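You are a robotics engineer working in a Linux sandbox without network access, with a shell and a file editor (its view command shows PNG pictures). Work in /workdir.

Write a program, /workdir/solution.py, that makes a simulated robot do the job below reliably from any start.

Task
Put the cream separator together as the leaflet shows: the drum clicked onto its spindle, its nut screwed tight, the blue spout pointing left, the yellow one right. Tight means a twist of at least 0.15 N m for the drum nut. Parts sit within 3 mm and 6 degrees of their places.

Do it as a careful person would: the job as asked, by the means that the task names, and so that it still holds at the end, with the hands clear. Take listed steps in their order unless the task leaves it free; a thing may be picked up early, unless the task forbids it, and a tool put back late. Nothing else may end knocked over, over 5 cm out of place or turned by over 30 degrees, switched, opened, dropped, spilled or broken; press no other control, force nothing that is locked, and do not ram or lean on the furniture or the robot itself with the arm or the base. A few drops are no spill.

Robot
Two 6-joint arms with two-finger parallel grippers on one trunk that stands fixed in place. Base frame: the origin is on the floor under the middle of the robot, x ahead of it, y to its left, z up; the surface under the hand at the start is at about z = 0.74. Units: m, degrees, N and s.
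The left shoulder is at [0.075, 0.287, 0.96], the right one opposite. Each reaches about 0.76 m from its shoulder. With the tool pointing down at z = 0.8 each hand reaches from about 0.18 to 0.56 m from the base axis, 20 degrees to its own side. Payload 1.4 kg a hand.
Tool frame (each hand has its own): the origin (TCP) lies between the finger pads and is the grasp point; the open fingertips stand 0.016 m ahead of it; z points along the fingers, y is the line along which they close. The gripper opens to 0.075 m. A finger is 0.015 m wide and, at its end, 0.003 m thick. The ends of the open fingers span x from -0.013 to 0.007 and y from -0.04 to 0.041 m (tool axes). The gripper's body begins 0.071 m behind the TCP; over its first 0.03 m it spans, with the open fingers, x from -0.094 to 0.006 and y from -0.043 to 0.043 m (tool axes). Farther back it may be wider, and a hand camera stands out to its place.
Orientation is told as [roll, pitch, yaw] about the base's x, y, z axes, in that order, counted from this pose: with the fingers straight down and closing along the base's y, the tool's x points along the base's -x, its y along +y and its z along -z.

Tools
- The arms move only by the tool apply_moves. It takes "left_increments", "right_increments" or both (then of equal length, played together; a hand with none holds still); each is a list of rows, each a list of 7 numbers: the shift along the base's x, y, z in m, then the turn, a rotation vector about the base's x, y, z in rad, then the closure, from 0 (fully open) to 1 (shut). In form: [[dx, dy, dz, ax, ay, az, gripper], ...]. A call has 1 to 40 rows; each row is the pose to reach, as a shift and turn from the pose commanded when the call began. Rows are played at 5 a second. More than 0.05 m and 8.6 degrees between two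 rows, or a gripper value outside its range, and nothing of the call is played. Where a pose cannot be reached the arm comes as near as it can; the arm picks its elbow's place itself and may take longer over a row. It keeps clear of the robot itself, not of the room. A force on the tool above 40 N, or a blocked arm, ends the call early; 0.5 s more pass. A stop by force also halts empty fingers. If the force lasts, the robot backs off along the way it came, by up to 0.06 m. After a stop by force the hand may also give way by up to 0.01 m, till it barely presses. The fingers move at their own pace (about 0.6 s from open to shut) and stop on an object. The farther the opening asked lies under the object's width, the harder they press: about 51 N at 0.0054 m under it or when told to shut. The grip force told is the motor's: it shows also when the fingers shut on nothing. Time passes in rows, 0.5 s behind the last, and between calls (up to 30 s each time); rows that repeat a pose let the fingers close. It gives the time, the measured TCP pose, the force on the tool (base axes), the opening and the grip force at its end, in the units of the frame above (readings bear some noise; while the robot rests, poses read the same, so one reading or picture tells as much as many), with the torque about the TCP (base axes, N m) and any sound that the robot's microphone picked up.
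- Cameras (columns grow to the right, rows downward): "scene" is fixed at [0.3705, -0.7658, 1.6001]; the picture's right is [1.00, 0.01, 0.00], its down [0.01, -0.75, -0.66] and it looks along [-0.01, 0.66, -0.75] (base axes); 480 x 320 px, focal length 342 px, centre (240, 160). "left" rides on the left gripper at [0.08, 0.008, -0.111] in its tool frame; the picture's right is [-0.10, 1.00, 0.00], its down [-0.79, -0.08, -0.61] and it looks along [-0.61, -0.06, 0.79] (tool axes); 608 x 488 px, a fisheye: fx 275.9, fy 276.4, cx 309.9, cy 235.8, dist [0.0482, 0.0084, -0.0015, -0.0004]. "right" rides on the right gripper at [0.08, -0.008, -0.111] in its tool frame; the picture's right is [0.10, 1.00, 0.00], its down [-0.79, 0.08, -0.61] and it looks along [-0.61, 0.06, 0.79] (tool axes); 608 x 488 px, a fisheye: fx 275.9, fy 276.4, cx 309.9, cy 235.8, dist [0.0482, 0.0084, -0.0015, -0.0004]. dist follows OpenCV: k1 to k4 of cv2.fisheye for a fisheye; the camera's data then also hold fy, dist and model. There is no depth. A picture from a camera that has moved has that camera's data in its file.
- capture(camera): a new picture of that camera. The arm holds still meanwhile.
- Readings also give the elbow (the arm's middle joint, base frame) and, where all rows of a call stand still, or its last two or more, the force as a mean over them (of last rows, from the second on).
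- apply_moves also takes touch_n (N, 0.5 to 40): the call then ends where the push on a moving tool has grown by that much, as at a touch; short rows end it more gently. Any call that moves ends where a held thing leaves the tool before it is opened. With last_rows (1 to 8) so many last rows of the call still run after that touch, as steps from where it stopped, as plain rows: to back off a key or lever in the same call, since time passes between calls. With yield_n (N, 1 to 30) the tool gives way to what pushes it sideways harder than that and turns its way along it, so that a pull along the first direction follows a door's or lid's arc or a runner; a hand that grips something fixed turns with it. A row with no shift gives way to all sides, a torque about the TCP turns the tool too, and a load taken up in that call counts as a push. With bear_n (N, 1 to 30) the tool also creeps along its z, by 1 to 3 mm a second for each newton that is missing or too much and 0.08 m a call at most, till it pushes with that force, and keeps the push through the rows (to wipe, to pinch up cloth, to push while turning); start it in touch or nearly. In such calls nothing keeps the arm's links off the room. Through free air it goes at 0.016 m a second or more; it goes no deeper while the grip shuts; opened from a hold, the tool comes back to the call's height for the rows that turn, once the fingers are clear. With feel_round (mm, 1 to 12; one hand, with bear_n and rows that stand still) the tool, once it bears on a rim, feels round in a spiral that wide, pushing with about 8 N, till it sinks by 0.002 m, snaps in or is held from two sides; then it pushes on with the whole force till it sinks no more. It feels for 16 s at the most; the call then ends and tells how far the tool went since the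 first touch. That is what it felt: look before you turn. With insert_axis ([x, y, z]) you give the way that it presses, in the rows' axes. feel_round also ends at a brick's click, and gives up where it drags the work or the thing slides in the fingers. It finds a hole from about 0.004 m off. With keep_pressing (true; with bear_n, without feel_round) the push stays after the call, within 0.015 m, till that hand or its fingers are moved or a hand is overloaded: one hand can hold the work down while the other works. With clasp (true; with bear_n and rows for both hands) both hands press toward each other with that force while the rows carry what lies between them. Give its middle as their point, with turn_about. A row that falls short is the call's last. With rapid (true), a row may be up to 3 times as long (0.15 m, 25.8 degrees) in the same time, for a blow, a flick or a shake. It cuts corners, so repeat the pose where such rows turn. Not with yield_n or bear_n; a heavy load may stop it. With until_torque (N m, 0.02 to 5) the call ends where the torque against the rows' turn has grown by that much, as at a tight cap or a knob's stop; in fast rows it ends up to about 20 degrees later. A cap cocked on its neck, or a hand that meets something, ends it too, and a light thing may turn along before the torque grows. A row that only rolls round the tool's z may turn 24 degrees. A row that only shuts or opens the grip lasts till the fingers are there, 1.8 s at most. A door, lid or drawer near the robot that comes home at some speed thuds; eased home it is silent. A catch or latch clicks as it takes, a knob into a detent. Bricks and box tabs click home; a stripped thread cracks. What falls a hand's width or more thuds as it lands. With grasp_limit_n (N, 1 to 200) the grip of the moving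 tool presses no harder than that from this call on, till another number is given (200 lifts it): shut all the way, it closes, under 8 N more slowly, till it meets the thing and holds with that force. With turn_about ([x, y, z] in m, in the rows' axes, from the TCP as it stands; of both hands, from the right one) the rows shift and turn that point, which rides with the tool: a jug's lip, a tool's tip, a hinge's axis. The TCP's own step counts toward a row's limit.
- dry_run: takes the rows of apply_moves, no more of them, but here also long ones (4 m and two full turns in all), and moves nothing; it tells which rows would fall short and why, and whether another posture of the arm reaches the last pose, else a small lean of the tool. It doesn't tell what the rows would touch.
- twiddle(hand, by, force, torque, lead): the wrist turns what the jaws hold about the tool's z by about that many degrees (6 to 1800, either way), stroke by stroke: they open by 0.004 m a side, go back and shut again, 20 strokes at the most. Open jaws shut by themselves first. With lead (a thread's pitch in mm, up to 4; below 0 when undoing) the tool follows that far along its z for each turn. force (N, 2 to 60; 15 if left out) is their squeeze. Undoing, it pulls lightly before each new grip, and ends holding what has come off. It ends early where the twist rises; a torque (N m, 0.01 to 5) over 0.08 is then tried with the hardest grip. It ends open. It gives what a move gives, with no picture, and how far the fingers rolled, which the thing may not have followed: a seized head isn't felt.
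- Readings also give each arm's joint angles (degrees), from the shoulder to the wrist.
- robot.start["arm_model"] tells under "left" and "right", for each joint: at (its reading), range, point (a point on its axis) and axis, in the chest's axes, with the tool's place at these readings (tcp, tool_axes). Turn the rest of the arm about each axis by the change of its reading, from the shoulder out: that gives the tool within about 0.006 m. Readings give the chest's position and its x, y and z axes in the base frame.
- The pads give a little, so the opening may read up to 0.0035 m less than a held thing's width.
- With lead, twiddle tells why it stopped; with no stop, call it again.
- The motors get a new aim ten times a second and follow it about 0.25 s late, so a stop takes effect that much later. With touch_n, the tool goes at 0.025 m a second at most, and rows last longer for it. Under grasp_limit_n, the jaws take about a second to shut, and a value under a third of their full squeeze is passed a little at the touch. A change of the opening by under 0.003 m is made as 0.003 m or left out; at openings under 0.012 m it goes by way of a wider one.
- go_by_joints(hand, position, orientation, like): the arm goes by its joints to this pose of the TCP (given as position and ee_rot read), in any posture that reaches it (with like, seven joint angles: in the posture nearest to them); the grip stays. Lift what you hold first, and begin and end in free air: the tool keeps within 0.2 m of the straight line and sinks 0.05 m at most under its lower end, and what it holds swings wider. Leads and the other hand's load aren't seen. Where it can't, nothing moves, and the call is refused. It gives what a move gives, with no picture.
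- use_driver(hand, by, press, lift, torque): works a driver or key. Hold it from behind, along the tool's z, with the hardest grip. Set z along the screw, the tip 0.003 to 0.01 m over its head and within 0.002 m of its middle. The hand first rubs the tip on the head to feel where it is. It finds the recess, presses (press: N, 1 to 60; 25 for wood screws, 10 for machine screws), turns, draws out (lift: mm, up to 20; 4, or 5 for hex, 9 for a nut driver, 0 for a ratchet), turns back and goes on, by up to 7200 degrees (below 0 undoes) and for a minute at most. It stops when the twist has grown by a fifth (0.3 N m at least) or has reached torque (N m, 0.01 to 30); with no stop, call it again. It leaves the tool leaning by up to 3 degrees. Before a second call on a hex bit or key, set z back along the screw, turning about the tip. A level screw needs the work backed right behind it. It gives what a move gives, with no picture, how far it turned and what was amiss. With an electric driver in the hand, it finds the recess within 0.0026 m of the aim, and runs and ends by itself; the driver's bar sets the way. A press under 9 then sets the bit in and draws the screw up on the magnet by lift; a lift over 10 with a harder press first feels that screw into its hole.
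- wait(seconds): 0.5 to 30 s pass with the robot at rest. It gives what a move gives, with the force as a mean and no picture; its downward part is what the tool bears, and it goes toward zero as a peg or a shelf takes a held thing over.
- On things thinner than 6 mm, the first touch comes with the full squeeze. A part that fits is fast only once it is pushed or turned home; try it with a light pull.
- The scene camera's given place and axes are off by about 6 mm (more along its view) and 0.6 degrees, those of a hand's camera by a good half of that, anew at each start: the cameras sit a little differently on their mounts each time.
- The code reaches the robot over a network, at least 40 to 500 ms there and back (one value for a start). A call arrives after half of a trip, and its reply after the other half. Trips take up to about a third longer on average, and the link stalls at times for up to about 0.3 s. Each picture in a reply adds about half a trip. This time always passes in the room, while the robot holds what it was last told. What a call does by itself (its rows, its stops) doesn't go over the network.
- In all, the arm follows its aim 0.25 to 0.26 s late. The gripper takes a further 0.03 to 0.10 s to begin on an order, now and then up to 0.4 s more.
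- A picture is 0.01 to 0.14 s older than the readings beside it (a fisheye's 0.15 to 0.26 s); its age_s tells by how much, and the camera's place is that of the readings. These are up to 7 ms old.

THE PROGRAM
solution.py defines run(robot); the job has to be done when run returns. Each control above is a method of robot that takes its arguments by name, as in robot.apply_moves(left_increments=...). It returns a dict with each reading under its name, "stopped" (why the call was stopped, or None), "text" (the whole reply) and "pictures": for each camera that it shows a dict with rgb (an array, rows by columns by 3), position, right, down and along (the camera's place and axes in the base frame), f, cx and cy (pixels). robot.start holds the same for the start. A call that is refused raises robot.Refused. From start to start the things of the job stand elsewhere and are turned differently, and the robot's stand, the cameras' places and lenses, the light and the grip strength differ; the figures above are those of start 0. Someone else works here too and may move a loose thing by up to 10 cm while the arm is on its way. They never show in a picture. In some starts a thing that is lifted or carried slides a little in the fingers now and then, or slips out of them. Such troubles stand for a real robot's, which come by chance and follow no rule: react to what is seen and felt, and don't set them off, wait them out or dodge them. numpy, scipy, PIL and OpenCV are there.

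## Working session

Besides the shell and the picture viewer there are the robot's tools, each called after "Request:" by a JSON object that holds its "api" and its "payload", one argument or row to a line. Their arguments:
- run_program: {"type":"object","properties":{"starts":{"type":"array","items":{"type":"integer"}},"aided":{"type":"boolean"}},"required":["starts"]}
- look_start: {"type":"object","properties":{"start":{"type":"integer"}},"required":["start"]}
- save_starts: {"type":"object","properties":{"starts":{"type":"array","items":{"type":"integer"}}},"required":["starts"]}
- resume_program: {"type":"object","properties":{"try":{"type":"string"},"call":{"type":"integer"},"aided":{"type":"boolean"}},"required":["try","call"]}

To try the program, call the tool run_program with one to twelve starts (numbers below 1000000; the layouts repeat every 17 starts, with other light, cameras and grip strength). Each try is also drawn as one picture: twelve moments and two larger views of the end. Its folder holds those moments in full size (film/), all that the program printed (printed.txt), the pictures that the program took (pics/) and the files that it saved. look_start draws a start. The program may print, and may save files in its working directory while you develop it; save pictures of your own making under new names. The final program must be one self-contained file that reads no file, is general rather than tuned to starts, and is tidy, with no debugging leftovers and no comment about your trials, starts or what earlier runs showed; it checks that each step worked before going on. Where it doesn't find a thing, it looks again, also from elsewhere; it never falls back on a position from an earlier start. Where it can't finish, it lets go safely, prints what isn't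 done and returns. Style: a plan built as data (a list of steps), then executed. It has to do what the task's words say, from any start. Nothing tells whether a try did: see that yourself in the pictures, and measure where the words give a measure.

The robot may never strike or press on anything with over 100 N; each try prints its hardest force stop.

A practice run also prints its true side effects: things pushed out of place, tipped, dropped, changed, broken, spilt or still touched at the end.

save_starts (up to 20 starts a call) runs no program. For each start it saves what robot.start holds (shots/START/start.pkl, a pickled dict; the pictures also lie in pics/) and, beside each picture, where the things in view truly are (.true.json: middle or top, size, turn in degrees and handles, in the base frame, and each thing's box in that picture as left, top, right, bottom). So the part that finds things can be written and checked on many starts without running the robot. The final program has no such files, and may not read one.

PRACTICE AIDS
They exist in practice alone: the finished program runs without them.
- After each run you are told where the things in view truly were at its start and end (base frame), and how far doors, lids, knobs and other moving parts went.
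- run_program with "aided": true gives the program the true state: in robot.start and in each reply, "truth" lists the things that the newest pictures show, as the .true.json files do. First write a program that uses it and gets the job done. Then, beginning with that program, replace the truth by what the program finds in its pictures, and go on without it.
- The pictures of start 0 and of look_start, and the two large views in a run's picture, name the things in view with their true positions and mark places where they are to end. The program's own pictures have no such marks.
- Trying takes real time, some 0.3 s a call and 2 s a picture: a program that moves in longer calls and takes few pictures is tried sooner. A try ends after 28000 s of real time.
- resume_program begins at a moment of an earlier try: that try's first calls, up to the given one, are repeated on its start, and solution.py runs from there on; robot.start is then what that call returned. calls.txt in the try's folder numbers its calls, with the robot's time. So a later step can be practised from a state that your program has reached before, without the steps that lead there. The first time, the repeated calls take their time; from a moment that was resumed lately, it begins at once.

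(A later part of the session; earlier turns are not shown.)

```bash
cd /workdir; cat src/c_picture.py src/d_belief.py
```

```text
# ---------------------------------------------------------------- pictures

DIRECTIONS = 8

# Hues as log(red / green) and log(blue / green) against the table's wood, and their widths.
HUES = {"green": (-0.85, 0.2, 0.25, 0.16), "blue": (-0.75, 0.72, 0.25, 0.2), "yellow": (-0.11, -0.75, 0.13, 0.32),
        "red": (0.75, 0.1, 0.3, 0.25), "orange": (0.24, -0.38, 0.13, 0.25), "brass": (-0.1, -0.6, 0.14, 0.28),
        "grey": (-0.31, 0.38, 0.11, 0.17), "black": (-0.13, 0.14, 0.2, 0.25)}
TABLE_TOP = np.stack(np.meshgrid(np.arange(0.3, 0.68, 0.012), np.arange(-0.55, 0.6, 0.012), [TABLE]), -1).reshape(-1, 3)


def smooth(image, sigma):
    return cv2.GaussianBlur(image, (0, 0), sigma)


class Picture:
    """A hand camera's picture, with the readings of both arms at its moment."""

    def __init__(self, data, hand, readings):
        self.hand, self.readings = hand, readings
        self.rgb = np.asarray(data["rgb"])[:400]
        self.focal = np.array([data["f"], data["fy"]])
        self.centre = np.array([data["cx"], data["cy"]]) - 0.5
        self.bend = np.r_[np.array(data["dist"])[::-1], 1]
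        self.tone = smooth(np.sqrt(self.rgb.astype(np.float32) + 8), 0.6)
        self.size = np.array(self.rgb.shape[1::-1])
        self.pose = self.clear = None
        self.maps = {}

    def aim(self, pose, mount):
        """Takes the camera's pose, and masks the lens's rim and the gripper."""
        self.pose = pose
        clear = np.zeros(self.rgb.shape[:2], np.uint8)
        cv2.circle(clear, tuple(self.centre.astype(int).tolist()), 312, 1, -1)
        clear[:4] = clear[:, :4] = clear[:, -4:] = clear[-35:] = 0
        width = self.readings[self.hand].width
        for block in [PALM] + [f for wedge in FINGER_WEDGES for f in both_fingers(wedge, width)]:
            pixels = self.lens(carry(inverse(mount), solid(block, (4, 4, 4))))
            hull = cv2.convexHull(np.rint(pixels).astype(np.int32))
            cv2.fillConvexPoly(clear, hull, 0)
            cv2.polylines(clear, [hull], True, 0, 6)
        self.clear = clear > 0

    def lens(self, points):
        off_axis = np.maximum(np.hypot(points[..., 0], points[..., 1]), 1e-9)
        angle = np.minimum(np.arctan2(off_axis, points[..., 2]), 1.6)
        scale = angle * np.polyval(self.bend, angle * angle) / off_axis
        return points[..., :2] * scale[..., None] * self.focal + self.centre

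    @property
    def eye(self):
        return self.pose[:3, 3]

    def project(self, points):
        return self.lens((points - self.eye) @ self.pose[:3, :3])

    def cells(self, pixels):
        cells = np.clip(pixels + 0.5, 0, self.size - 1).astype(np.int32)
        return cells[..., 1], cells[..., 0]

    def shows(self, points):
        return self.clear[self.cells(self.project(points))]

    def linear(self, points, tangents, centre):
        """Pixels of edge points, the edges' normals, and how the pixels follow a twist about centre."""
        pixels = self.project(points)
        slope = (self.project(points[:, None] + 1e-5 * np.eye(3)) - pixels[:, None]).transpose(0, 2, 1) / 1e-5
        along = unit(np.einsum("nij,nj->ni", slope, tangents))
        follow = np.concatenate([slope, np.cross((points - centre)[:, None], slope)], axis=2)
        return pixels, along[:, ::-1] * [1, -1], follow

    def edge_map(self, blur):
        """Edge strength from 0 to 1 for each direction of the normal, spread over blur pixels."""
        if blur not in self.maps:
            gx, gy = (cv2.Sobel(self.tone, -1, *d, ksize=3) / 8 for d in ((1, 0), (0, 1)))
            xx, xy, yy = ((a * b).sum(2) for a, b in ((gx, gx), (gx, gy), (gy, gy)))
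            size = np.sqrt(xx + yy) + 1e-6
            ridge = np.clip(size / smooth(size, 1.5) - 0.7, 0, 0.5) * 2
            strength = ridge * size**2 / (size**2 + 0.3**2)
            layers = []
            for angle in np.arange(DIRECTIONS) * np.pi / DIRECTIONS:
                c, s = float(np.cos(angle)), float(np.sin(angle))
                layer = strength * ((c * c * xx + 2 * c * s * xy + s * s * yy) / size**2) ** 6
                layers.append(np.minimum(smooth(layer, blur) * max(1, blur), 1) * 255)
            self.maps[blur] = np.array(layers, np.uint8)
        return self.maps[blur]

    def wood(self):
        """The table's colour, where enough of it shows."""
        colours = self.rgb[self.cells(self.project(TABLE_TOP[self.shows(TABLE_TOP)]))].astype(float) + 6
        brown = (colours[:, 0] > 1.1 * colours[:, 1]) & (colours[:, 1] > colours[:, 2])
        return np.median(colours[brown], 0) if brown.sum() > 150 else None

    def hue_score(self, pixels, hue, wood):
        """From 0 to 1, how much the pixels have this hue; "pale" is all that isn't "brown" as wood is."""
        if hue not in self.maps:
            shade = np.log((smooth(self.rgb.astype(np.float32), 0.8) + 6) / wood.astype(np.float32))
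            tint = shade[..., ::2] - shade[..., 1:2]
            if hue in ("pale", "brown"):
                score = (tint @ [-1, 0.5] > 0.28) == (hue == "pale")
            else:
                score = np.exp(-0.5 * np.sum(((tint - HUES[hue][:2]) / HUES[hue][2:]) ** 2, axis=2))
            if hue == "black":
                score *= np.clip(-3 * shade[..., 1] - 0.9, 0, 1)
            self.maps[hue] = (255 * score).astype(np.uint8)
        return self.maps[hue][self.cells(pixels)] * np.float32(1 / 255)

    def edge_score(self, pixels, normals, blur):
        layer = np.rint(np.arctan2(normals[..., 1], normals[..., 0]) * DIRECTIONS / np.pi).astype(int) % DIRECTIONS
        return self.edge_map(blur)[(layer, *self.cells(pixels))] * np.float32(1 / 255)

    def match(self, pixels, normals, within):
        """How far along each normal the nearest clear edge lies, and how far to trust it."""
        steps = np.arange(-2 * within - 3, 2 * within + 4) * 0.5
        lines = (pixels[:, None] + steps[:, None] * normals[:, None]).astype(np.float32)
        along = (normals[:, None, ::-1] * [1, -1]).astype(np.float32)
        tone = sum(cv2.remap(self.tone, lines + k * along, None, cv2.INTER_LINEAR) for k in (-1, 0, 1)) / 3
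        rise, steps = norm(tone[:, 2:] - tone[:, :-2]), steps[2:-2]
        before, here, after = rise[:, :-2], rise[:, 1:-1], rise[:, 2:]
        merit = ((here >= before) & (here > after) & (np.abs(steps) <= within)) * np.sqrt(np.maximum(here - 0.12, 0))
        merit = merit * np.exp(-0.5 * (steps / (0.6 * within)) ** 2)
        best = np.arange(len(pixels)), merit.argmax(1)
        a, b, c = before[best], here[best], after[best]
        offset = steps[best[1]] + 0.25 * (c - a) / np.maximum(2 * b - a - c, 1e-6)
        found = merit[best] > 0
        return offset * found, found * b * b / (b * b + 0.3**2)


def root(covariance):
    values, vectors = np.linalg.eigh(covariance)
    return vectors * np.sqrt(np.maximum(values, 0))


def search_outline(picture, points, tangents, centre, covariance):
    """The twist that lays an outline best onto the picture's edges, within its uncertainty."""
    few = slice(None, None, max(1, len(points) // 90))
    pixels, normals, follow = picture.linear(points[few], tangents[few], centre)
    scale = root(covariance)
    follow = follow @ scale
    spreads, axes = np.linalg.eigh(np.einsum("nij,nik->jk", follow, follow) / len(pixels))
    spreads = np.sqrt(np.maximum(spreads, 1e-12))
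    if spreads[-1] < 0.9:
        return np.zeros(6)
    tries = 1.3 * RANDOM.normal(size=(int(np.clip(150 * spreads[-1] * spreads[-2] ** 0.5, 400, 6000)), 6))
    tries[0] = 0
    for blur, jitter in [(4, 3), (4, 2), (2, 2), (2, 1.2), (1, 1), (1, 0.6), (1, 0.4)]:
        if blur > 1 and blur > spreads[-1] / 1.5:
            continue
        places = pixels + (tries @ follow.reshape(-1, 6).T).reshape(len(tries), -1, 2)
        merit = picture.edge_score(places, normals, blur).mean(1) - 0.003 * np.sum(tries**2, axis=1)
        best = tries[np.argsort(-merit)[:8 * blur + 4]]
        step = RANDOM.normal(size=(len(best) * 30, 6)) * np.minimum(jitter / spreads, 0.4)
        tries = np.vstack([best, np.repeat(best, 30, 0) + step @ axes.T])
    return scale @ best[0]


@dataclass
class Sighting:
    """What one picture tells of a thing's pose: information about a twist from the expected one."""

    information: np.ndarray
    pull: np.ndarray
    quality: float
    surprise: float
    count: int


def fit_outline(picture, outline, centre, covariance):
    """Fits an outline, a function of the twist from its expected pose; None if too little shows."""
    points, tangents = outline(np.zeros(6))
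    if len(points) < 14:
        return None
    twist = search_outline(picture, points, tangents, centre, covariance)
    for within in (3, 2, 1.5, 1.5):
        points, tangents = outline(twist)
        if len(points) < 14:
            return None
        pixels, normals, follow = picture.linear(points, tangents, centre + twist[:3])
        offset, trust = picture.match(pixels, normals, within)
        slope = np.einsum("ni,nij->nj", normals, follow)
        weight = trust / (1 + (offset / (0.3 * within)) ** 2) / 0.5**2
        information = slope.T @ (slope * weight[:, None])
        pull = slope.T @ (weight * offset) + information @ twist
        twist = covariance @ np.linalg.solve(np.eye(6) + information @ covariance, pull)
    distance = norm(centre - picture.eye)
    sight = unit(centre - picture.eye)
    wobble = np.diag([(0.0006 * distance) ** 2] * 3 + [(0.25 * DEG) ** 2] * 3)
    wobble[:3, :3] += (0.003 * distance) ** 2 * np.outer(sight, sight)
    soften = np.linalg.inv(np.eye(6) + information @ wobble)
    information, pull = soften @ information, soften @ pull
    weighed = np.linalg.solve(np.eye(6) + information @ covariance, pull)
    quality = np.mean(trust * np.exp(-0.5 * (offset / 0.6) ** 2))
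    return Sighting(information, pull, quality, np.sqrt(abs(weighed @ covariance @ weighed)), len(points))


# ---------------------------------------------------------------- what is known


@dataclass
class Reading:
    """An arm's joints as read, how far they trail their command, and the gripper's opening."""

    joints: np.ndarray
    trail: np.ndarray
    width: float


class Thing:
    """A part of the separator. Its pose is in the base frame, or in the tool frame of its holder."""

    def __init__(self, kind, slot):
        self.kind, self.slot = kind, slot
        self.shapes = SHAPES[kind]
        self.body, self.hue = self.shapes[0], HUE_OF.get(kind, "grey")
        self.middle = self.body.height / 2 * Z
        self.pose = self.holder = None
        self.fitted = False
        self.misses = 0

    def bodies(self, pose):
        return [(shape, pose @ shape.place) for shape in self.shapes]


# An arm's errors: joint offsets, sag under weight, backlash, the place of its foot, the camera's
# mount, and a slack that changes as the arm moves.
OFFSET, SAG, LASH, FOOT, SEAT, SLACK = (slice(6 * i, 6 * i + 6) for i in range(6))
ARM_GUESS = np.r_[np.zeros(6), np.array([0, 0.04, 0, 0.28, 0.28, 0]) * DEG,
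                  [-0.35, -0.04, -0.03, -0.05, -0.22, -0.2], np.zeros(18)]
ARM_SPREAD = np.r_[[1.8 * DEG] * 6, np.array([0, 0.04, 0.06, 0.2, 0.2, 0.1]) * DEG, [0.15, 0.05, 0.05, 0.08, 0.12, 0.12],
                   [2.5 * MM] * 3, [0.5 * DEG] * 3, [3 * MM] * 3, [0.3 * DEG] * 3, [0.45 * MM] * 3, [0.1 * DEG] * 3]
LEAST_QUALITY = 0.42


def spread(across, up, tilt, yaw):
    """A pose's standard deviations, from millimetres and degrees."""
    return np.array([across * MM, across * MM, up * MM, tilt * DEG, tilt * DEG, yaw * DEG])


class Belief:
    """One Kalman filter over the errors of both arms and the poses of all things."""

    def __init__(self, kinds):
        self.arm_slot = {hand: 36 * i + np.arange(36) for i, hand in enumerate(SIDE)}
        self.things = [Thing(kind, 72 + 6 * i + np.arange(6)) for i, kind in enumerate(kinds)]
        self.errors = {hand: ARM_GUESS.copy() for hand in SIDE}
        self.covariance = np.diag(np.r_[ARM_SPREAD, ARM_SPREAD, np.zeros(6 * len(kinds))] ** 2)
        self.readings = {}
        self.woods = {hand: [] for hand in SIDE}

    def all(self, kind):
        return [thing for thing in self.things if thing.kind == kind]

    def one(self, kind):
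        return self.all(kind)[0]

    def known(self):
        return [thing for thing in self.things if thing.pose is not None]

    def held(self, hand):
        return next((thing for thing in self.things if thing.holder == hand), None)

    def follow(self, readings):
        """Takes new readings; the farther an arm has moved, the less is known of its slack."""
        for hand, reading in readings.items():
            moved = norm(reading.joints - self.readings.get(hand, reading).joints)
            keep = np.exp(-moved / (20 * DEG) - 0.25 * min(1, moved / DEG) - 0.02)
            slot = self.arm_slot[hand][SLACK]
            self.errors[hand][SLACK] *= keep
            self.covariance[slot] *= keep
            self.covariance[:, slot] *= keep
            self.covariance[slot, slot] += (1 - keep**2) * ARM_SPREAD[SLACK] ** 2
        self.readings = readings

    def true_tool(self, hand, joints, trail=np.zeros(6)):
        """Where the tool truly is at these readings, and how that depends on the arm's errors."""
        errors = self.errors[hand]
        tool, points, axes = linkage(hand, joints)
        torques = weight_torques(tool, points, axes)
        hinges = np.vstack([np.cross(points, axes).T, axes.T])
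        slopes = np.hstack([hinges, hinges * torques, hinges * trail, twists(shoulder(hand)),
                            np.zeros((6, 6)), twists(tool[:3, 3])])
        tool = tool_at(hand, joints + errors[OFFSET] + errors[SAG] * torques + errors[LASH] * trail)
        tool = nudged(tool, errors[FOOT], shoulder(hand))
        return nudged(tool, errors[SLACK], tool[:3, 3]), slopes

    def tool(self, hand):
        return self.true_tool(hand, self.readings[hand].joints, self.readings[hand].trail)[0]

    def joints_to(self, hand, tool, trail=np.zeros(6)):
        """The readings at which the tool truly has this pose."""
        wanted = tool
        for _ in range(4):
            wanted = wanted @ inverse(self.true_tool(hand, joints_for(hand, wanted), trail)[0]) @ tool
        return joints_for(hand, wanted)

    def joint_errors(self, hand):
        """About how far the true joint angles lie from their readings."""
        usual = np.array([10, 25, 75, 65, 90, 0]) * DEG
        return joints_for(hand, self.true_tool(hand, usual)[0]) - usual

    def mount(self, hand):
        return nudged(MOUNT[hand], self.errors[hand][SEAT], MOUNT[hand][:3, 3])

    def where(self, thing):
        return self.tool(thing.holder) @ thing.pose if thing.holder else thing.pose

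    def suppose(self, thing, pose, deviations, holder=None):
        """Forgets what was known of a thing and starts from this pose, given in the base frame."""
        parent = self.tool(holder) if holder else np.eye(4)
        thing.pose, thing.holder = inverse(parent) @ pose, holder
        axes = np.kron(np.eye(2), parent[:3, :3])
        self.covariance[thing.slot] = self.covariance[:, thing.slot] = 0
        self.covariance[np.ix_(thing.slot, thing.slot)] = axes.T @ np.diag(deviations**2) @ axes

    def loosen(self, thing, deviations):
        """Allows that the thing may have moved by about this much."""
        axes = np.kron(np.eye(2), self.tool(thing.holder)[:3, :3] if thing.holder else np.eye(3))
        self.covariance[np.ix_(thing.slot, thing.slot)] += axes.T @ np.diag(deviations**2) @ axes

    def tool_slopes(self, hand):
        slopes = np.zeros((6, len(self.covariance)))
        slopes[:, self.arm_slot[hand]] = self.true_tool(hand, self.readings[hand].joints, self.readings[hand].trail)[1]
        return slopes

    def camera_slopes(self, hand):
        slopes, tool = self.tool_slopes(hand), self.tool(hand)
        slopes[:, self.arm_slot[hand][SEAT]] = twists((tool @ self.mount(hand))[:3, 3], tool[:3, :3])
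        return slopes

    def thing_slopes(self, thing):
        slopes = self.tool_slopes(thing.holder) if thing.holder else np.zeros((6, len(self.covariance)))
        axes = self.tool(thing.holder)[:3, :3] if thing.holder else np.eye(3)
        slopes[:, thing.slot] = twists(carry(self.where(thing), thing.middle), axes)
        return slopes

    def absorb(self, slopes, sighting):
        shared = self.covariance @ slopes.T
        gain = shared @ np.linalg.inv(np.eye(6) + sighting.information @ slopes @ shared)
        change = gain @ sighting.pull
        self.covariance -= gain @ sighting.information @ shared.T
        self.covariance = (self.covariance + self.covariance.T) / 2
        for hand in SIDE:
            self.errors[hand] += change[self.arm_slot[hand]]
        for thing in self.known():
            thing.pose = nudged(thing.pose, change[thing.slot], carry(thing.pose, thing.middle))

    def measure(self, picture, outline, centre, slopes, least):
        """Fits an outline and gives the quality; learns from it if that is at least the least."""
        slopes = np.linalg.solve(twists(centre), slopes - self.camera_slopes(picture.hand))
        sighting = fit_outline(picture, outline, centre, slopes @ self.covariance @ slopes.T)
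        if sighting is None:
            return None
        if sighting.surprise > 4.5:
            return 0.0
        if sighting.quality >= least:
            self.absorb(slopes, sighting)
            picture.pose = self.tool(picture.hand) @ self.mount(picture.hand)
        return sighting.quality

    def attend(self, picture):
        self.follow(picture.readings)
        picture.aim(self.tool(picture.hand) @ self.mount(picture.hand), self.mount(picture.hand))
        if len(self.woods[picture.hand]) < 9 and (wood := picture.wood()) is not None:
            self.woods[picture.hand].append(wood)

    def hue_score(self, picture, pixels, hue):
        return picture.hue_score(pixels, hue, np.median(self.woods[picture.hand], 0))

    def see_fingers(self, picture):
        tool = self.tool(picture.hand)
        points, tangents = finger_edges(picture.readings[picture.hand].width)

        def outline(twist):
            pose = nudged(tool, twist, tool[:3, 3])
            return carry(pose, points), tangents @ pose[:3, :3].T

        self.measure(picture, outline, tool[:3, 3], self.tool_slopes(picture.hand), 0.6)
        picture.aim(picture.pose, self.mount(picture.hand))

    def bodies(self, but):
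        return [body for thing in self.known() if thing is not but for body in thing.bodies(self.where(thing))]

    def visible_edges(self, picture, thing, pose):
        """A thing's edges at this pose, without those that anything hides."""
        step = 3.5 * norm(carry(pose, thing.middle) - picture.eye) / picture.focal[0]
        own, rest, all_points, all_tangents = thing.bodies(pose), self.bodies(but=thing), [], []
        for shape, place in own:
            points, tangents = shape.edges(carry(inverse(place), picture.eye), step)
            points, tangents = carry(place, points), tangents @ place[:3, :3].T
            seen = picture.shows(points)
            rays = unit(points - picture.eye)
            for body, stand in own + rest:
                middle = carry(stand, body.height / 2 * Z) - picture.eye
                near = seen & (middle @ middle - (rays @ middle) ** 2 < body.reach**2)
                if stand is not place and near.any():
                    back = inverse(stand)
                    seen[near] = ~body.hides(carry(back, points[near]), carry(back, picture.eye))
            all_points.append(points[seen])
            all_tangents.append(tangents[seen])
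        return np.vstack(all_points), np.vstack(all_tangents)

    def see(self, picture, thing, least=LEAST_QUALITY):
        """The quality of a thing's fit in a picture, from 0 to 1; None if it is out of view."""
        pose = self.where(thing)
        centre = carry(pose, thing.middle)
        if angle_between(centre - picture.eye, picture.pose[:3, 2]) > 70 * DEG:
            return None
        last = {}

        def outline(twist):
            if not last or norm((twist - last["twist"]) * [1, 1, 1, 0.05, 0.05, 0.05]) > 1.2 * MM:
                last.update(twist=twist, edges=self.visible_edges(picture, thing, nudged(pose, twist, centre)))
            change = nudged(pose, twist, centre) @ inverse(nudged(pose, last["twist"], centre))
            return carry(change, last["edges"][0]), last["edges"][1] @ change[:3, :3].T

        return self.measure(picture, outline, centre, self.thing_slopes(thing), least)
```

```bash
cd /workdir; cat src/e_room.py src/f_finding.py src/g_rig.py
```

```text
# ---------------------------------------------------------------- the room

BOARD = TABLE + 12 * MM
PEG_SEAT = TABLE + 22 * MM
CELL = 8 * MM
GRID = np.stack(np.meshgrid(np.arange(0.12, 0.9, CELL), np.arange(-0.68, 0.8, CELL), indexing="ij"), -1)
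PEG, COLLAR, HOLDER, COLUMN = rod(7, 31), rod(16, 12), rod(12, 30), rod(65, 270)
ON_PEGS = ("cone disc", "top disc")


def level(height):
    """The grid's points at one height."""
    return np.dstack([GRID, np.full(GRID.shape[:2], height)]).reshape(-1, 3)


def grid_cells(points):
    cells = np.clip((points[..., :2] - GRID[0, 0]) / CELL + 0.5, 0, np.array(GRID.shape[:2]) - 1).astype(int)
    return cells[..., 0], cells[..., 1]


def distance_map(taken):
    return CELL * (cv2.distanceTransform((~taken).astype(np.uint8), cv2.DIST_L2, 5) - 0.5)


def block_gap(beside, above):
    return np.where((beside > 0) & (above > 0), np.hypot(beside, above), np.maximum(beside, above))


def in_sight(belief, picture, points, ignore=None):
    """Which points neither the gripper nor a known thing hides."""
    seen = picture.shows(points)
    rays, ranges = unit(points - picture.eye), norm(points - picture.eye)
    for thing in belief.known():
        pose = belief.where(thing)
        middle = carry(pose, thing.middle) - picture.eye
        near = seen & (middle @ middle - (rays @ middle) ** 2 < thing.body.reach**2)
        near &= ranges > norm(middle) - thing.body.reach
        if thing is not ignore and near.any():
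            seen[near] = ~thing.body.hides(carry(inverse(pose), points[near]), carry(inverse(pose), picture.eye))
    return seen


def hue_votes(belief, pictures, points, hue, ignore=None):
    """For each point, how well the pictures that show it agree on this hue."""
    total, count = np.zeros(len(points)), np.full(len(points), 0.5)
    for picture in pictures:
        seen = in_sight(belief, picture, points, ignore)
        total += seen * belief.hue_score(picture, picture.project(points), hue)
        count += seen
    return total / count


class Room:
    """All that is in the arms' way besides the parts: table, peg board, leaflet and the robot's stand."""

    def __init__(self):
        self.to_edge = self.to_tall = np.ones(GRID.shape[:2])
        self.board = None
        self.fixtures = [(COLUMN, frame([*shoulder(hand)[:2], TABLE])) for hand in SIDE]

    def map_table(self, belief, pictures):
        """The table is the hull of its wood; wide pale patches at its back are things that stand there."""
        def patches(hue, size):
            cells = hue_votes(belief, pictures, level(TABLE), hue).reshape(GRID.shape[:2]) > 0.45
            brush = cv2.getStructuringElement(cv2.MORPH_ELLIPSE, (size, size))
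            wide = cv2.morphologyEx(cells.astype(np.uint8), cv2.MORPH_OPEN, brush)
            return cells & (cv2.dilate(wide, np.ones((5, 5))) > 0)

        outlines, _ = cv2.findContours(patches("brown", 3).astype(np.uint8), cv2.RETR_EXTERNAL, cv2.CHAIN_APPROX_SIMPLE)
        table = cv2.fillConvexPoly(np.zeros(GRID.shape[:2], np.uint8), cv2.convexHull(max(outlines, key=cv2.contourArea)), 1)
        self.to_edge = distance_map(table == 0)
        self.to_tall = distance_map(patches("pale", 11) & (GRID[..., 0] > 0.52))

    def map_board(self, belief):
        """The board lies under the things that stand on its pegs and in its holder."""
        standing = [thing for thing in belief.known() if thing.kind in ON_PEGS + ("tank stopper",)
                    and thing.pose[2, 2] > 0.95 and thing.pose[2, 3] > BOARD - 4 * MM]
        if len(standing) < 4:
            raise Trouble("the peg board was not found")
        middle, size, yaw = cv2.minAreaRect(np.array([thing.pose[:2, 3] for thing in standing], np.float32))
        self.board = frame([*middle, BOARD], turn(yaw * DEG * Z)), np.array(size) / 2 + 44 * MM
        for thing in standing:
            shapes = (PEG, COLLAR) if thing.kind in ON_PEGS else (HOLDER,)
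            self.fixtures += [(shape, frame([*thing.pose[:2, 3], BOARD])) for shape in shapes]

    def beside_board(self, points):
        pose, half = self.board
        return (np.abs((points - pose[:3, 3]) @ pose[:3, :2]) - half).max(-1)

    def gap(self, points, bodies):
        """How far each point is from the room and these bodies. What is tall leans back as a leaflet does."""
        height = points[:, 2] - TABLE
        gap = np.minimum(height, block_gap(points[:, 0] - 0.135, height - 0.13))
        gap = np.minimum(gap, block_gap(self.to_tall[grid_cells(points - 0.22 * height[:, None] * X)], height - 0.36))
        if self.board:
            gap = np.minimum(gap, block_gap(self.beside_board(points), points[:, 2] - BOARD))
        across = np.ascontiguousarray(points[:, 1])
        for shape, pose in self.fixtures + bodies:
            middle = carry(pose, shape.height / 2 * Z)
            near = np.flatnonzero(np.abs(across - middle[1]) < shape.reach + AROUND)
            near = near[norm(points[near] - middle) < shape.reach + AROUND]
            gap[near] = np.minimum(gap[near], shape.gap(carry(inverse(pose), points[near])))
        return gap


# ---------------------------------------------------------------- finding things


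def likeness(belief, pictures, thing, middles, axes, blur):
    """How much each place and axis looks like the thing, over all pictures that show it."""
    total, weights = np.zeros(len(middles)), np.full(len(middles), 0.6)
    for picture in pictures:
        some = np.flatnonzero(in_sight(belief, picture, middles, thing))
        if not len(some):
            continue
        toward, axis = picture.eye - middles[some], axes[some]
        view = np.rint(np.arccos(np.clip(np.sum(unit(toward) * axis, axis=1), -1, 1)) / (10 * DEG)).astype(int)
        across = unit(np.cross(axis, toward))
        basis = (np.stack([np.cross(across, axis), across, axis], 1) @ picture.pose[:3, :3]).astype(np.float32)
        origin = ((-toward - thing.middle[2] * axis) @ picture.pose[:3, :3]).astype(np.float32)[:, None]
        points, tangents, inner = (part[view] @ basis for part in thing.body.templates())
        pixels = picture.lens(points + origin)
        along = picture.lens(points + origin + np.float32(MM) * tangents) - pixels
        clear = picture.clear[picture.cells(pixels)]
        edges = np.sum(picture.edge_score(pixels, along[..., ::-1] * [1, -1], blur) * clear, axis=1)
        hue = belief.hue_score(picture, picture.lens(inner + origin), thing.hue).mean(1)
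        weight = clear.mean(1) ** 2 * np.minimum(1, (0.35 / norm(toward)) ** 2)
        total[some] += weight * edges / np.maximum(clear.sum(1), 1) * (0.25 + 0.75 * hue)
        weights[some] += weight
    return total / weights


def vacant(belief, thing, middles):
    """Which places no other known thing takes up."""
    free = np.ones(len(middles), bool)
    for other in belief.known():
        if other is not thing and not other.holder:
            room = 0.8 * (min(thing.body.radius, thing.middle[2] + 10 * MM) + min(other.body.radius, other.body.reach))
            free &= norm((middles - carry(other.pose, other.middle))[:, :2]) > room
    return free


def leaders(middles, merit, apart, count):
    """The best places that lie some way apart."""
    chosen = []
    for i in np.argsort(-merit)[:3000]:
        if len(chosen) < count and (not chosen or norm(middles[chosen] - middles[i]).min() > apart):
            chosen.append(i)
    return chosen


def candidates(belief, pictures, thing, rests, allowed, count):
    """Poses at which the thing may be, best first, with their likeness. Rests are (tilt, origin's z)."""
    middles, axes = [], []
    for tilt, height in rests:
        places, votes = level(height + np.cos(tilt) * thing.middle[2]), np.zeros(allowed.shape)
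        votes[allowed] = hue_votes(belief, pictures, places[allowed.ravel()], thing.hue, thing)
        likely = smooth(votes, np.clip(thing.body.radius / 0.016, 0.5, 2)) > 0.1
        places = places[likely.ravel() & allowed.ravel() & vacant(belief, thing, places)]
        for yaw in np.arange(0, 360, 24 if np.sin(tilt) > 0.1 else 360) * DEG:
            middles.append(places)
            axes.append(np.tile(turn(yaw * Z) @ turn(tilt * Y) @ Z, (len(places), 1)))
    middles, axes = np.vstack(middles), np.vstack(axes)
    if not len(middles):
        return []
    merit = np.concatenate([likeness(belief, pictures, thing, middles[i:i + 5000], axes[i:i + 5000], 4)
                            for i in range(0, len(middles), 5000)])
    best = leaders(middles + 0.03 * axes, merit, 0.02, 2 * count + 6)
    middles, axes = middles[best], axes[best]
    for blur, shift, lean in [(2, 4, 8), (2, 3, 8), (2, 2, 6), (1, 1.5, 4), (1, 1, 3), (1, 0.6, 2)]:
        jitter = RANDOM.normal(size=(2, len(middles), 50, 3)) * (np.arange(50) > 0)[:, None]
        lean *= DEG * np.where(np.abs(axes[:, 2]) > 0.7, 0.008 / thing.body.reach, 1)[:, None, None]
        middles = (middles[:, None] + jitter[0] * shift * MM * [1, 1, 0.4]).reshape(-1, 3)
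        axes = unit(axes[:, None] + jitter[1] * lean * [1, 1, 0.3]).reshape(-1, 3)
        merit = likeness(belief, pictures, thing, middles, axes, blur)
        best = merit.reshape(-1, 50).argmax(1) + np.arange(0, len(merit), 50)
        middles, axes, merit = middles[best], axes[best], merit[best]
    return [(frame(middles[i] - thing.middle[2] * axes[i], turn_onto(Z, axes[i])), merit[i])
            for i in leaders(middles, merit * vacant(belief, thing, middles), 0.02, count)]


def find_yaw(belief, pictures, thing):
    """The thing's pose turned to where its nozzle shows or, for the base, its lugs and their screws."""
    def votes(marks, hue):
        points = carry(thing.pose, (about(2, yaws) @ marks.T).transpose(0, 2, 1)).reshape(-1, 3)
        return hue_votes(belief, pictures, points, hue).reshape(len(yaws), -1).mean(1)

    yaws = np.arange(-180, 180) * DEG
    if thing.kind == "base":
        lugs = np.array([[x, side * r, 5] for side in (1, -1) for r in (78, 92) for x in (-9, 9)]) * MM
        screws = np.array([[0, side * 84, 7] for side in (1, -1)]) * MM
        merit = (votes(lugs, "green") + votes(screws, "grey")) * (np.abs(yaws) < 60 * DEG)
    else:
        merit = votes(carry(NOZZLE.place, np.linspace(0.2, 0.95, 8)[:, None] * NOZZLE.height * Z), thing.hue)
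    merit = sum(np.roll(merit, k) * (5 - abs(k)) for k in range(-4, 5))
    return thing.pose @ frame(rotation=turn(yaws[merit.argmax()] * Z))


def sweep(belief, pictures, things, least=LEAST_QUALITY):
    """Fits the things in every picture; gives the qualities by picture and thing."""
    qualities = []
    for picture in pictures:
        belief.attend(picture)
        qualities.append([belief.see(picture, thing, least) for thing in things])
    return np.array(qualities, float)


def find_base(belief, pictures):
    """The belief that fits the green base best, of several tries with the pictures in different orders."""
    for picture in pictures:
        belief.attend(picture)
        belief.see_fingers(picture)
    places = level(TABLE + 0.06)
    votes = hue_votes(belief, pictures, places, "green") * (np.abs(places[:, 1]) < 0.4)
    place = places[smooth(votes.reshape(GRID.shape[:2]), 4).argmax()]
    base = belief.one("base")
    base.shapes = [base.body]
    belief.suppose(base, frame([*place[:2], TABLE]), spread(20, 0.1, 0.05, 0.01))
    outside = carry(base.pose, base.body.skin(15 * MM))
    hidden = np.array([1 - picture.shows(outside).mean() + norm(picture.eye - place) for picture in pictures])
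    tries = []
    for _ in range(4):
        attempt = deepcopy(belief, {id(shape): shape for shapes in SHAPES.values() for shape in shapes})
        order = [pictures[i] for i in np.argsort(hidden + RANDOM.normal(0, 0.08, len(hidden)))]
        fit = np.nansum(sweep(attempt, order, [attempt.one("base")], 0.5) ** 2)
        strain = sum(np.sum(((errors - ARM_GUESS) / (ARM_SPREAD + 1e-9)) ** 2) for errors in attempt.errors.values())
        tries.append((fit - 0.02 * strain, attempt))
    merit, belief = max(tries, key=lambda pair: pair[0])
    if merit < 0.12 * len(pictures):
        raise Trouble("the green base was not found")
    base = belief.one("base")
    for picture in pictures:
        belief.attend(picture)
    belief.suppose(base, find_yaw(belief, pictures, base), spread(1, 0.1, 0.05, 2))
    base.shapes = SHAPES["base"]
    return belief


def adopt(belief, pictures, thing, pose, stands_at=None):
    """Takes a candidate pose as the thing's; one that is nearly upright is set square on what it stands on."""
    deviations = spread(3, 2, 4, 4)
    if stands_at is not None and pose[2, 2] > 0.98:
        pose, deviations = frame([*carry(pose, thing.middle)[:2], stands_at]), spread(3, 0.3, 0.2, 3)
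    belief.suppose(thing, pose, deviations)
    if thing.kind in SPOUTS:
        belief.suppose(thing, find_yaw(belief, pictures, thing), deviations)


def locate(belief, pictures, thing, rests, allowed):
    """Looks for a thing on the allowed cells; True if its outline fits the pictures there."""
    thing.pose = thing.holder = None
    for pose, _ in candidates(belief, pictures, thing, rests, allowed, 3):
        floors = [height for tilt, height in rests if tilt == 0 and abs(height - pose[2, 3]) < 4 * MM]
        adopt(belief, pictures, thing, pose, floors[0] if floors and thing.kind != "drum nut" else None)
        if np.sum(sweep(belief, pictures, [thing], np.inf) > LEAST_QUALITY) >= 2:
            thing.misses = 0
            return True
    thing.pose = None
    return False


# ---------------------------------------------------------------- moving and looking

FRICTION = np.array([0.2, 1.0, 0.85, 0.62, 0.56, 0.58]) * DEG
FINE_JOINTS = [1, 3, 4]
BRISK, CALM, SLOW = 35 * MM, 12 * MM, 4 * MM


def strides(tools):
    """How far the tool goes between poses, with a radian of turn counted as 0.3 m."""
    cosines = (np.sum(tools[1:, :3, :3] * tools[:-1, :3, :3], axis=(1, 2)) - 1) / 2
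    return np.maximum(norm(np.diff(tools[:, :3, 3], axis=0)), 0.3 * np.arccos(np.clip(cosines, -1, 1)))


def subdivided(hand, postures, most):
    """The postures, with as many between them as keep every stride under most."""
    postures = np.array(postures)
    while (counts := np.ceil(strides(tool_at(hand, postures)) / most + 1e-9).astype(int)).max() > 1:
        postures = np.vstack([postures[0]] + [np.linspace(a, b, n + 1)[1:] for a, b, n in zip(postures, postures[1:], counts)])
    return postures


def paced(hand, postures, pace):
    """One posture for each row along a path, easing in and out."""
    postures = subdivided(hand, postures, 10 * MM)
    along = np.r_[0, np.cumsum(strides(tool_at(hand, postures)) + 1e-9)]
    marks = [along[-1]]
    while marks[-1] > 0:
        marks.append(marks[-1] - min(pace, 0.8 * MM + 0.6 * (along[-1] - marks[-1]), 5 * MM + 0.4 * marks[-1]))
    return np.stack([np.interp(marks[::-1], along, column) for column in postures.T], 1)


class Servo:
    """Learns how far each joint trails its command: by a drifting amount, and by friction when it moves."""

    def __init__(self):
        self.drift, self.friction = np.zeros(6), FRICTION.copy()
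        self.covariance = np.tile(np.diag([0.25 * DEG, 0.2 * DEG]) ** 2, (6, 1, 1))

    def trail(self, directions):
        return self.drift + directions * self.friction

    def doubt(self, angle):
        self.covariance[:, 0, 0] += angle**2

    def learn(self, directions, trail):
        for j in np.flatnonzero(directions):
            terms = np.array([1, directions[j]])
            shared = self.covariance[j] @ terms
            gain = shared / (terms @ shared + (0.12 * DEG) ** 2)
            change = gain * np.clip(trail[j] - self.trail(directions)[j], -1.5 * DEG, 1.5 * DEG)
            self.drift[j] += change[0]
            self.friction[j] = np.clip(self.friction[j] + change[1], 0.3 * FRICTION[j], 2 * FRICTION[j])
            self.covariance[j] += np.diag([0.03 * DEG, 0.02 * DEG]) ** 2 - np.outer(gain, shared)


class Rig:
    """The robot: moves that make up for the joints' friction, and pictures that go into the belief."""

    def __init__(self, robot, kinds):
        self.robot, self.belief = robot, Belief(kinds)
        self.servos = {hand: Servo() for hand in SIDE}
        self.closure = {hand: 0.0 for hand in SIDE}
        self.commands = {hand: self.read_joints(robot.start, hand) for hand in SIDE}
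        self.take(robot.start)

    @staticmethod
    def read_joints(reply, hand):
        rotation = Rotation.from_euler("xyz", reply[hand + "_ee_rot"], degrees=True).as_matrix()
        return joints_for(hand, frame(reply[hand + "_position"], rotation @ DOWN))

    def take(self, reply):
        self.reply = reply
        joints = {hand: self.read_joints(reply, hand) for hand in SIDE}
        self.belief.follow({hand: Reading(joints[hand], self.commands[hand] - joints[hand], reply[hand + "_width"])
                            for hand in SIDE})

    def joints(self, hand):
        return self.belief.readings[hand].joints

    def width(self, hand):
        return self.belief.readings[hand].width

    def anchor(self, hand):
        """Gives the arm a command that is known exactly, where it stands."""
        tool = tool_at(hand, self.joints(hand))
        angles = Rotation.from_matrix(tool[:3, :3] @ DOWN).as_euler("xyz", degrees=True)
        reply = self.robot.go_by_joints(hand=hand, position=tool[:3, 3].tolist(), orientation=angles.tolist())
        self.commands[hand] = self.joints(hand)
        self.take(reply)

    def rows(self, hand, commands):
        start = tool_at(hand, self.commands[hand])
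        return {hand + "_increments": [[*map(float, difference(tool, start)), self.closure[hand]]
                                       for tool in tool_at(hand, commands)]}

    def play(self, hand, commands, **options):
        """Sends joint commands as rows."""
        commands = subdivided(hand, np.vstack([self.commands[hand], commands]), 42 * MM)[1:]
        for first in range(0, len(commands), 40):
            batch = commands[first:first + 40]
            reply = self.robot.apply_moves(**self.rows(hand, batch), **options)
            self.commands[hand] = self.read_joints(reply, hand) if reply["stopped"] else batch[-1]
            self.take(reply)
            if reply["stopped"]:
                raise Trouble(f"the {hand} arm was stopped: {reply['stopped']}")

    def move(self, hand, postures, pace, free=True):
        """Takes the joints' readings through these postures, then eases the command so that they rest."""
        servo = self.servos[hand]
        path = paced(hand, np.vstack([self.joints(hand), postures]), pace)
        steps = np.diff(path, axis=0)
        directions = np.sign(steps) * (np.abs(steps).sum(0) > 0.05 * DEG)
        commands = path[1:] + servo.trail(directions)
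        start = self.joints(hand)
        self.play(hand, np.vstack([commands, commands[-1], path[-1] + servo.trail(0)]))
        servo.doubt(0.008 * min(norm(path[-1] - start), 0.6))
        if free:
            steady = np.cumprod(directions[::-1] == directions[-1], axis=0)[::-1]
            run_up = np.sum(steps * steady, axis=0) + self.joints(hand) - path[-1]
            servo.learn(directions[-1] * (run_up * directions[-1] > 0.15 * DEG), commands[-1] - self.joints(hand))

    def postures_to(self, hand, tool):
        """The postures along a straight line from where the tool is."""
        start = self.belief.tool(hand)
        count = int(strides(np.array([start, tool]))[0] / (15 * MM)) + 1
        postures = np.array([self.belief.joints_to(hand, blend(start, tool, (i + 1) / count)) for i in range(count)])
        if joint_room(postures).min() < 0:
            raise Trouble(f"the {hand} arm can't reach")
        return postures

    def glide(self, hand, tool, pace=CALM, free=True):
        self.move(hand, self.postures_to(hand, tool), pace, free)

    def nudge(self, hand, point, shift, free=True):
        """Shifts a point that rides with the tool by shoulder and wrist alone: few joints, little error."""
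        change = np.zeros(6)
        change[FINE_JOINTS] = np.linalg.solve(point_slopes(hand, self.joints(hand), point)[:, FINE_JOINTS], shift)
        if np.abs(change).max() > 4 * DEG or joint_room(self.joints(hand) + change) < 0:
            self.glide(hand, shifted(self.belief.tool(hand), shift), SLOW, free)
        else:
            self.move(hand, [self.joints(hand) + change], SLOW, free)

    def reaches(self, hand, postures):
        """Whether the robot itself finds this path in reach and clear of its own body."""
        postures = subdivided(hand, np.vstack([self.joints(hand), postures]), 60 * MM)[1:]
        some = np.unique(np.linspace(0, len(postures) - 1, 40).astype(int))
        return "fall short" not in self.robot.dry_run(**self.rows(hand, postures[some]))["text"]

    def set_opening(self, hand, opening, force=200):
        self.closure[hand] = float(np.clip(1 - opening / OPEN, 0, 1))
        self.play(hand, np.tile(self.commands[hand], (3, 1)), grasp_limit_n=force)

    def picture(self, hand):
        return Picture(self.robot.capture(camera=hand)["pictures"][hand], hand, self.belief.readings)
```

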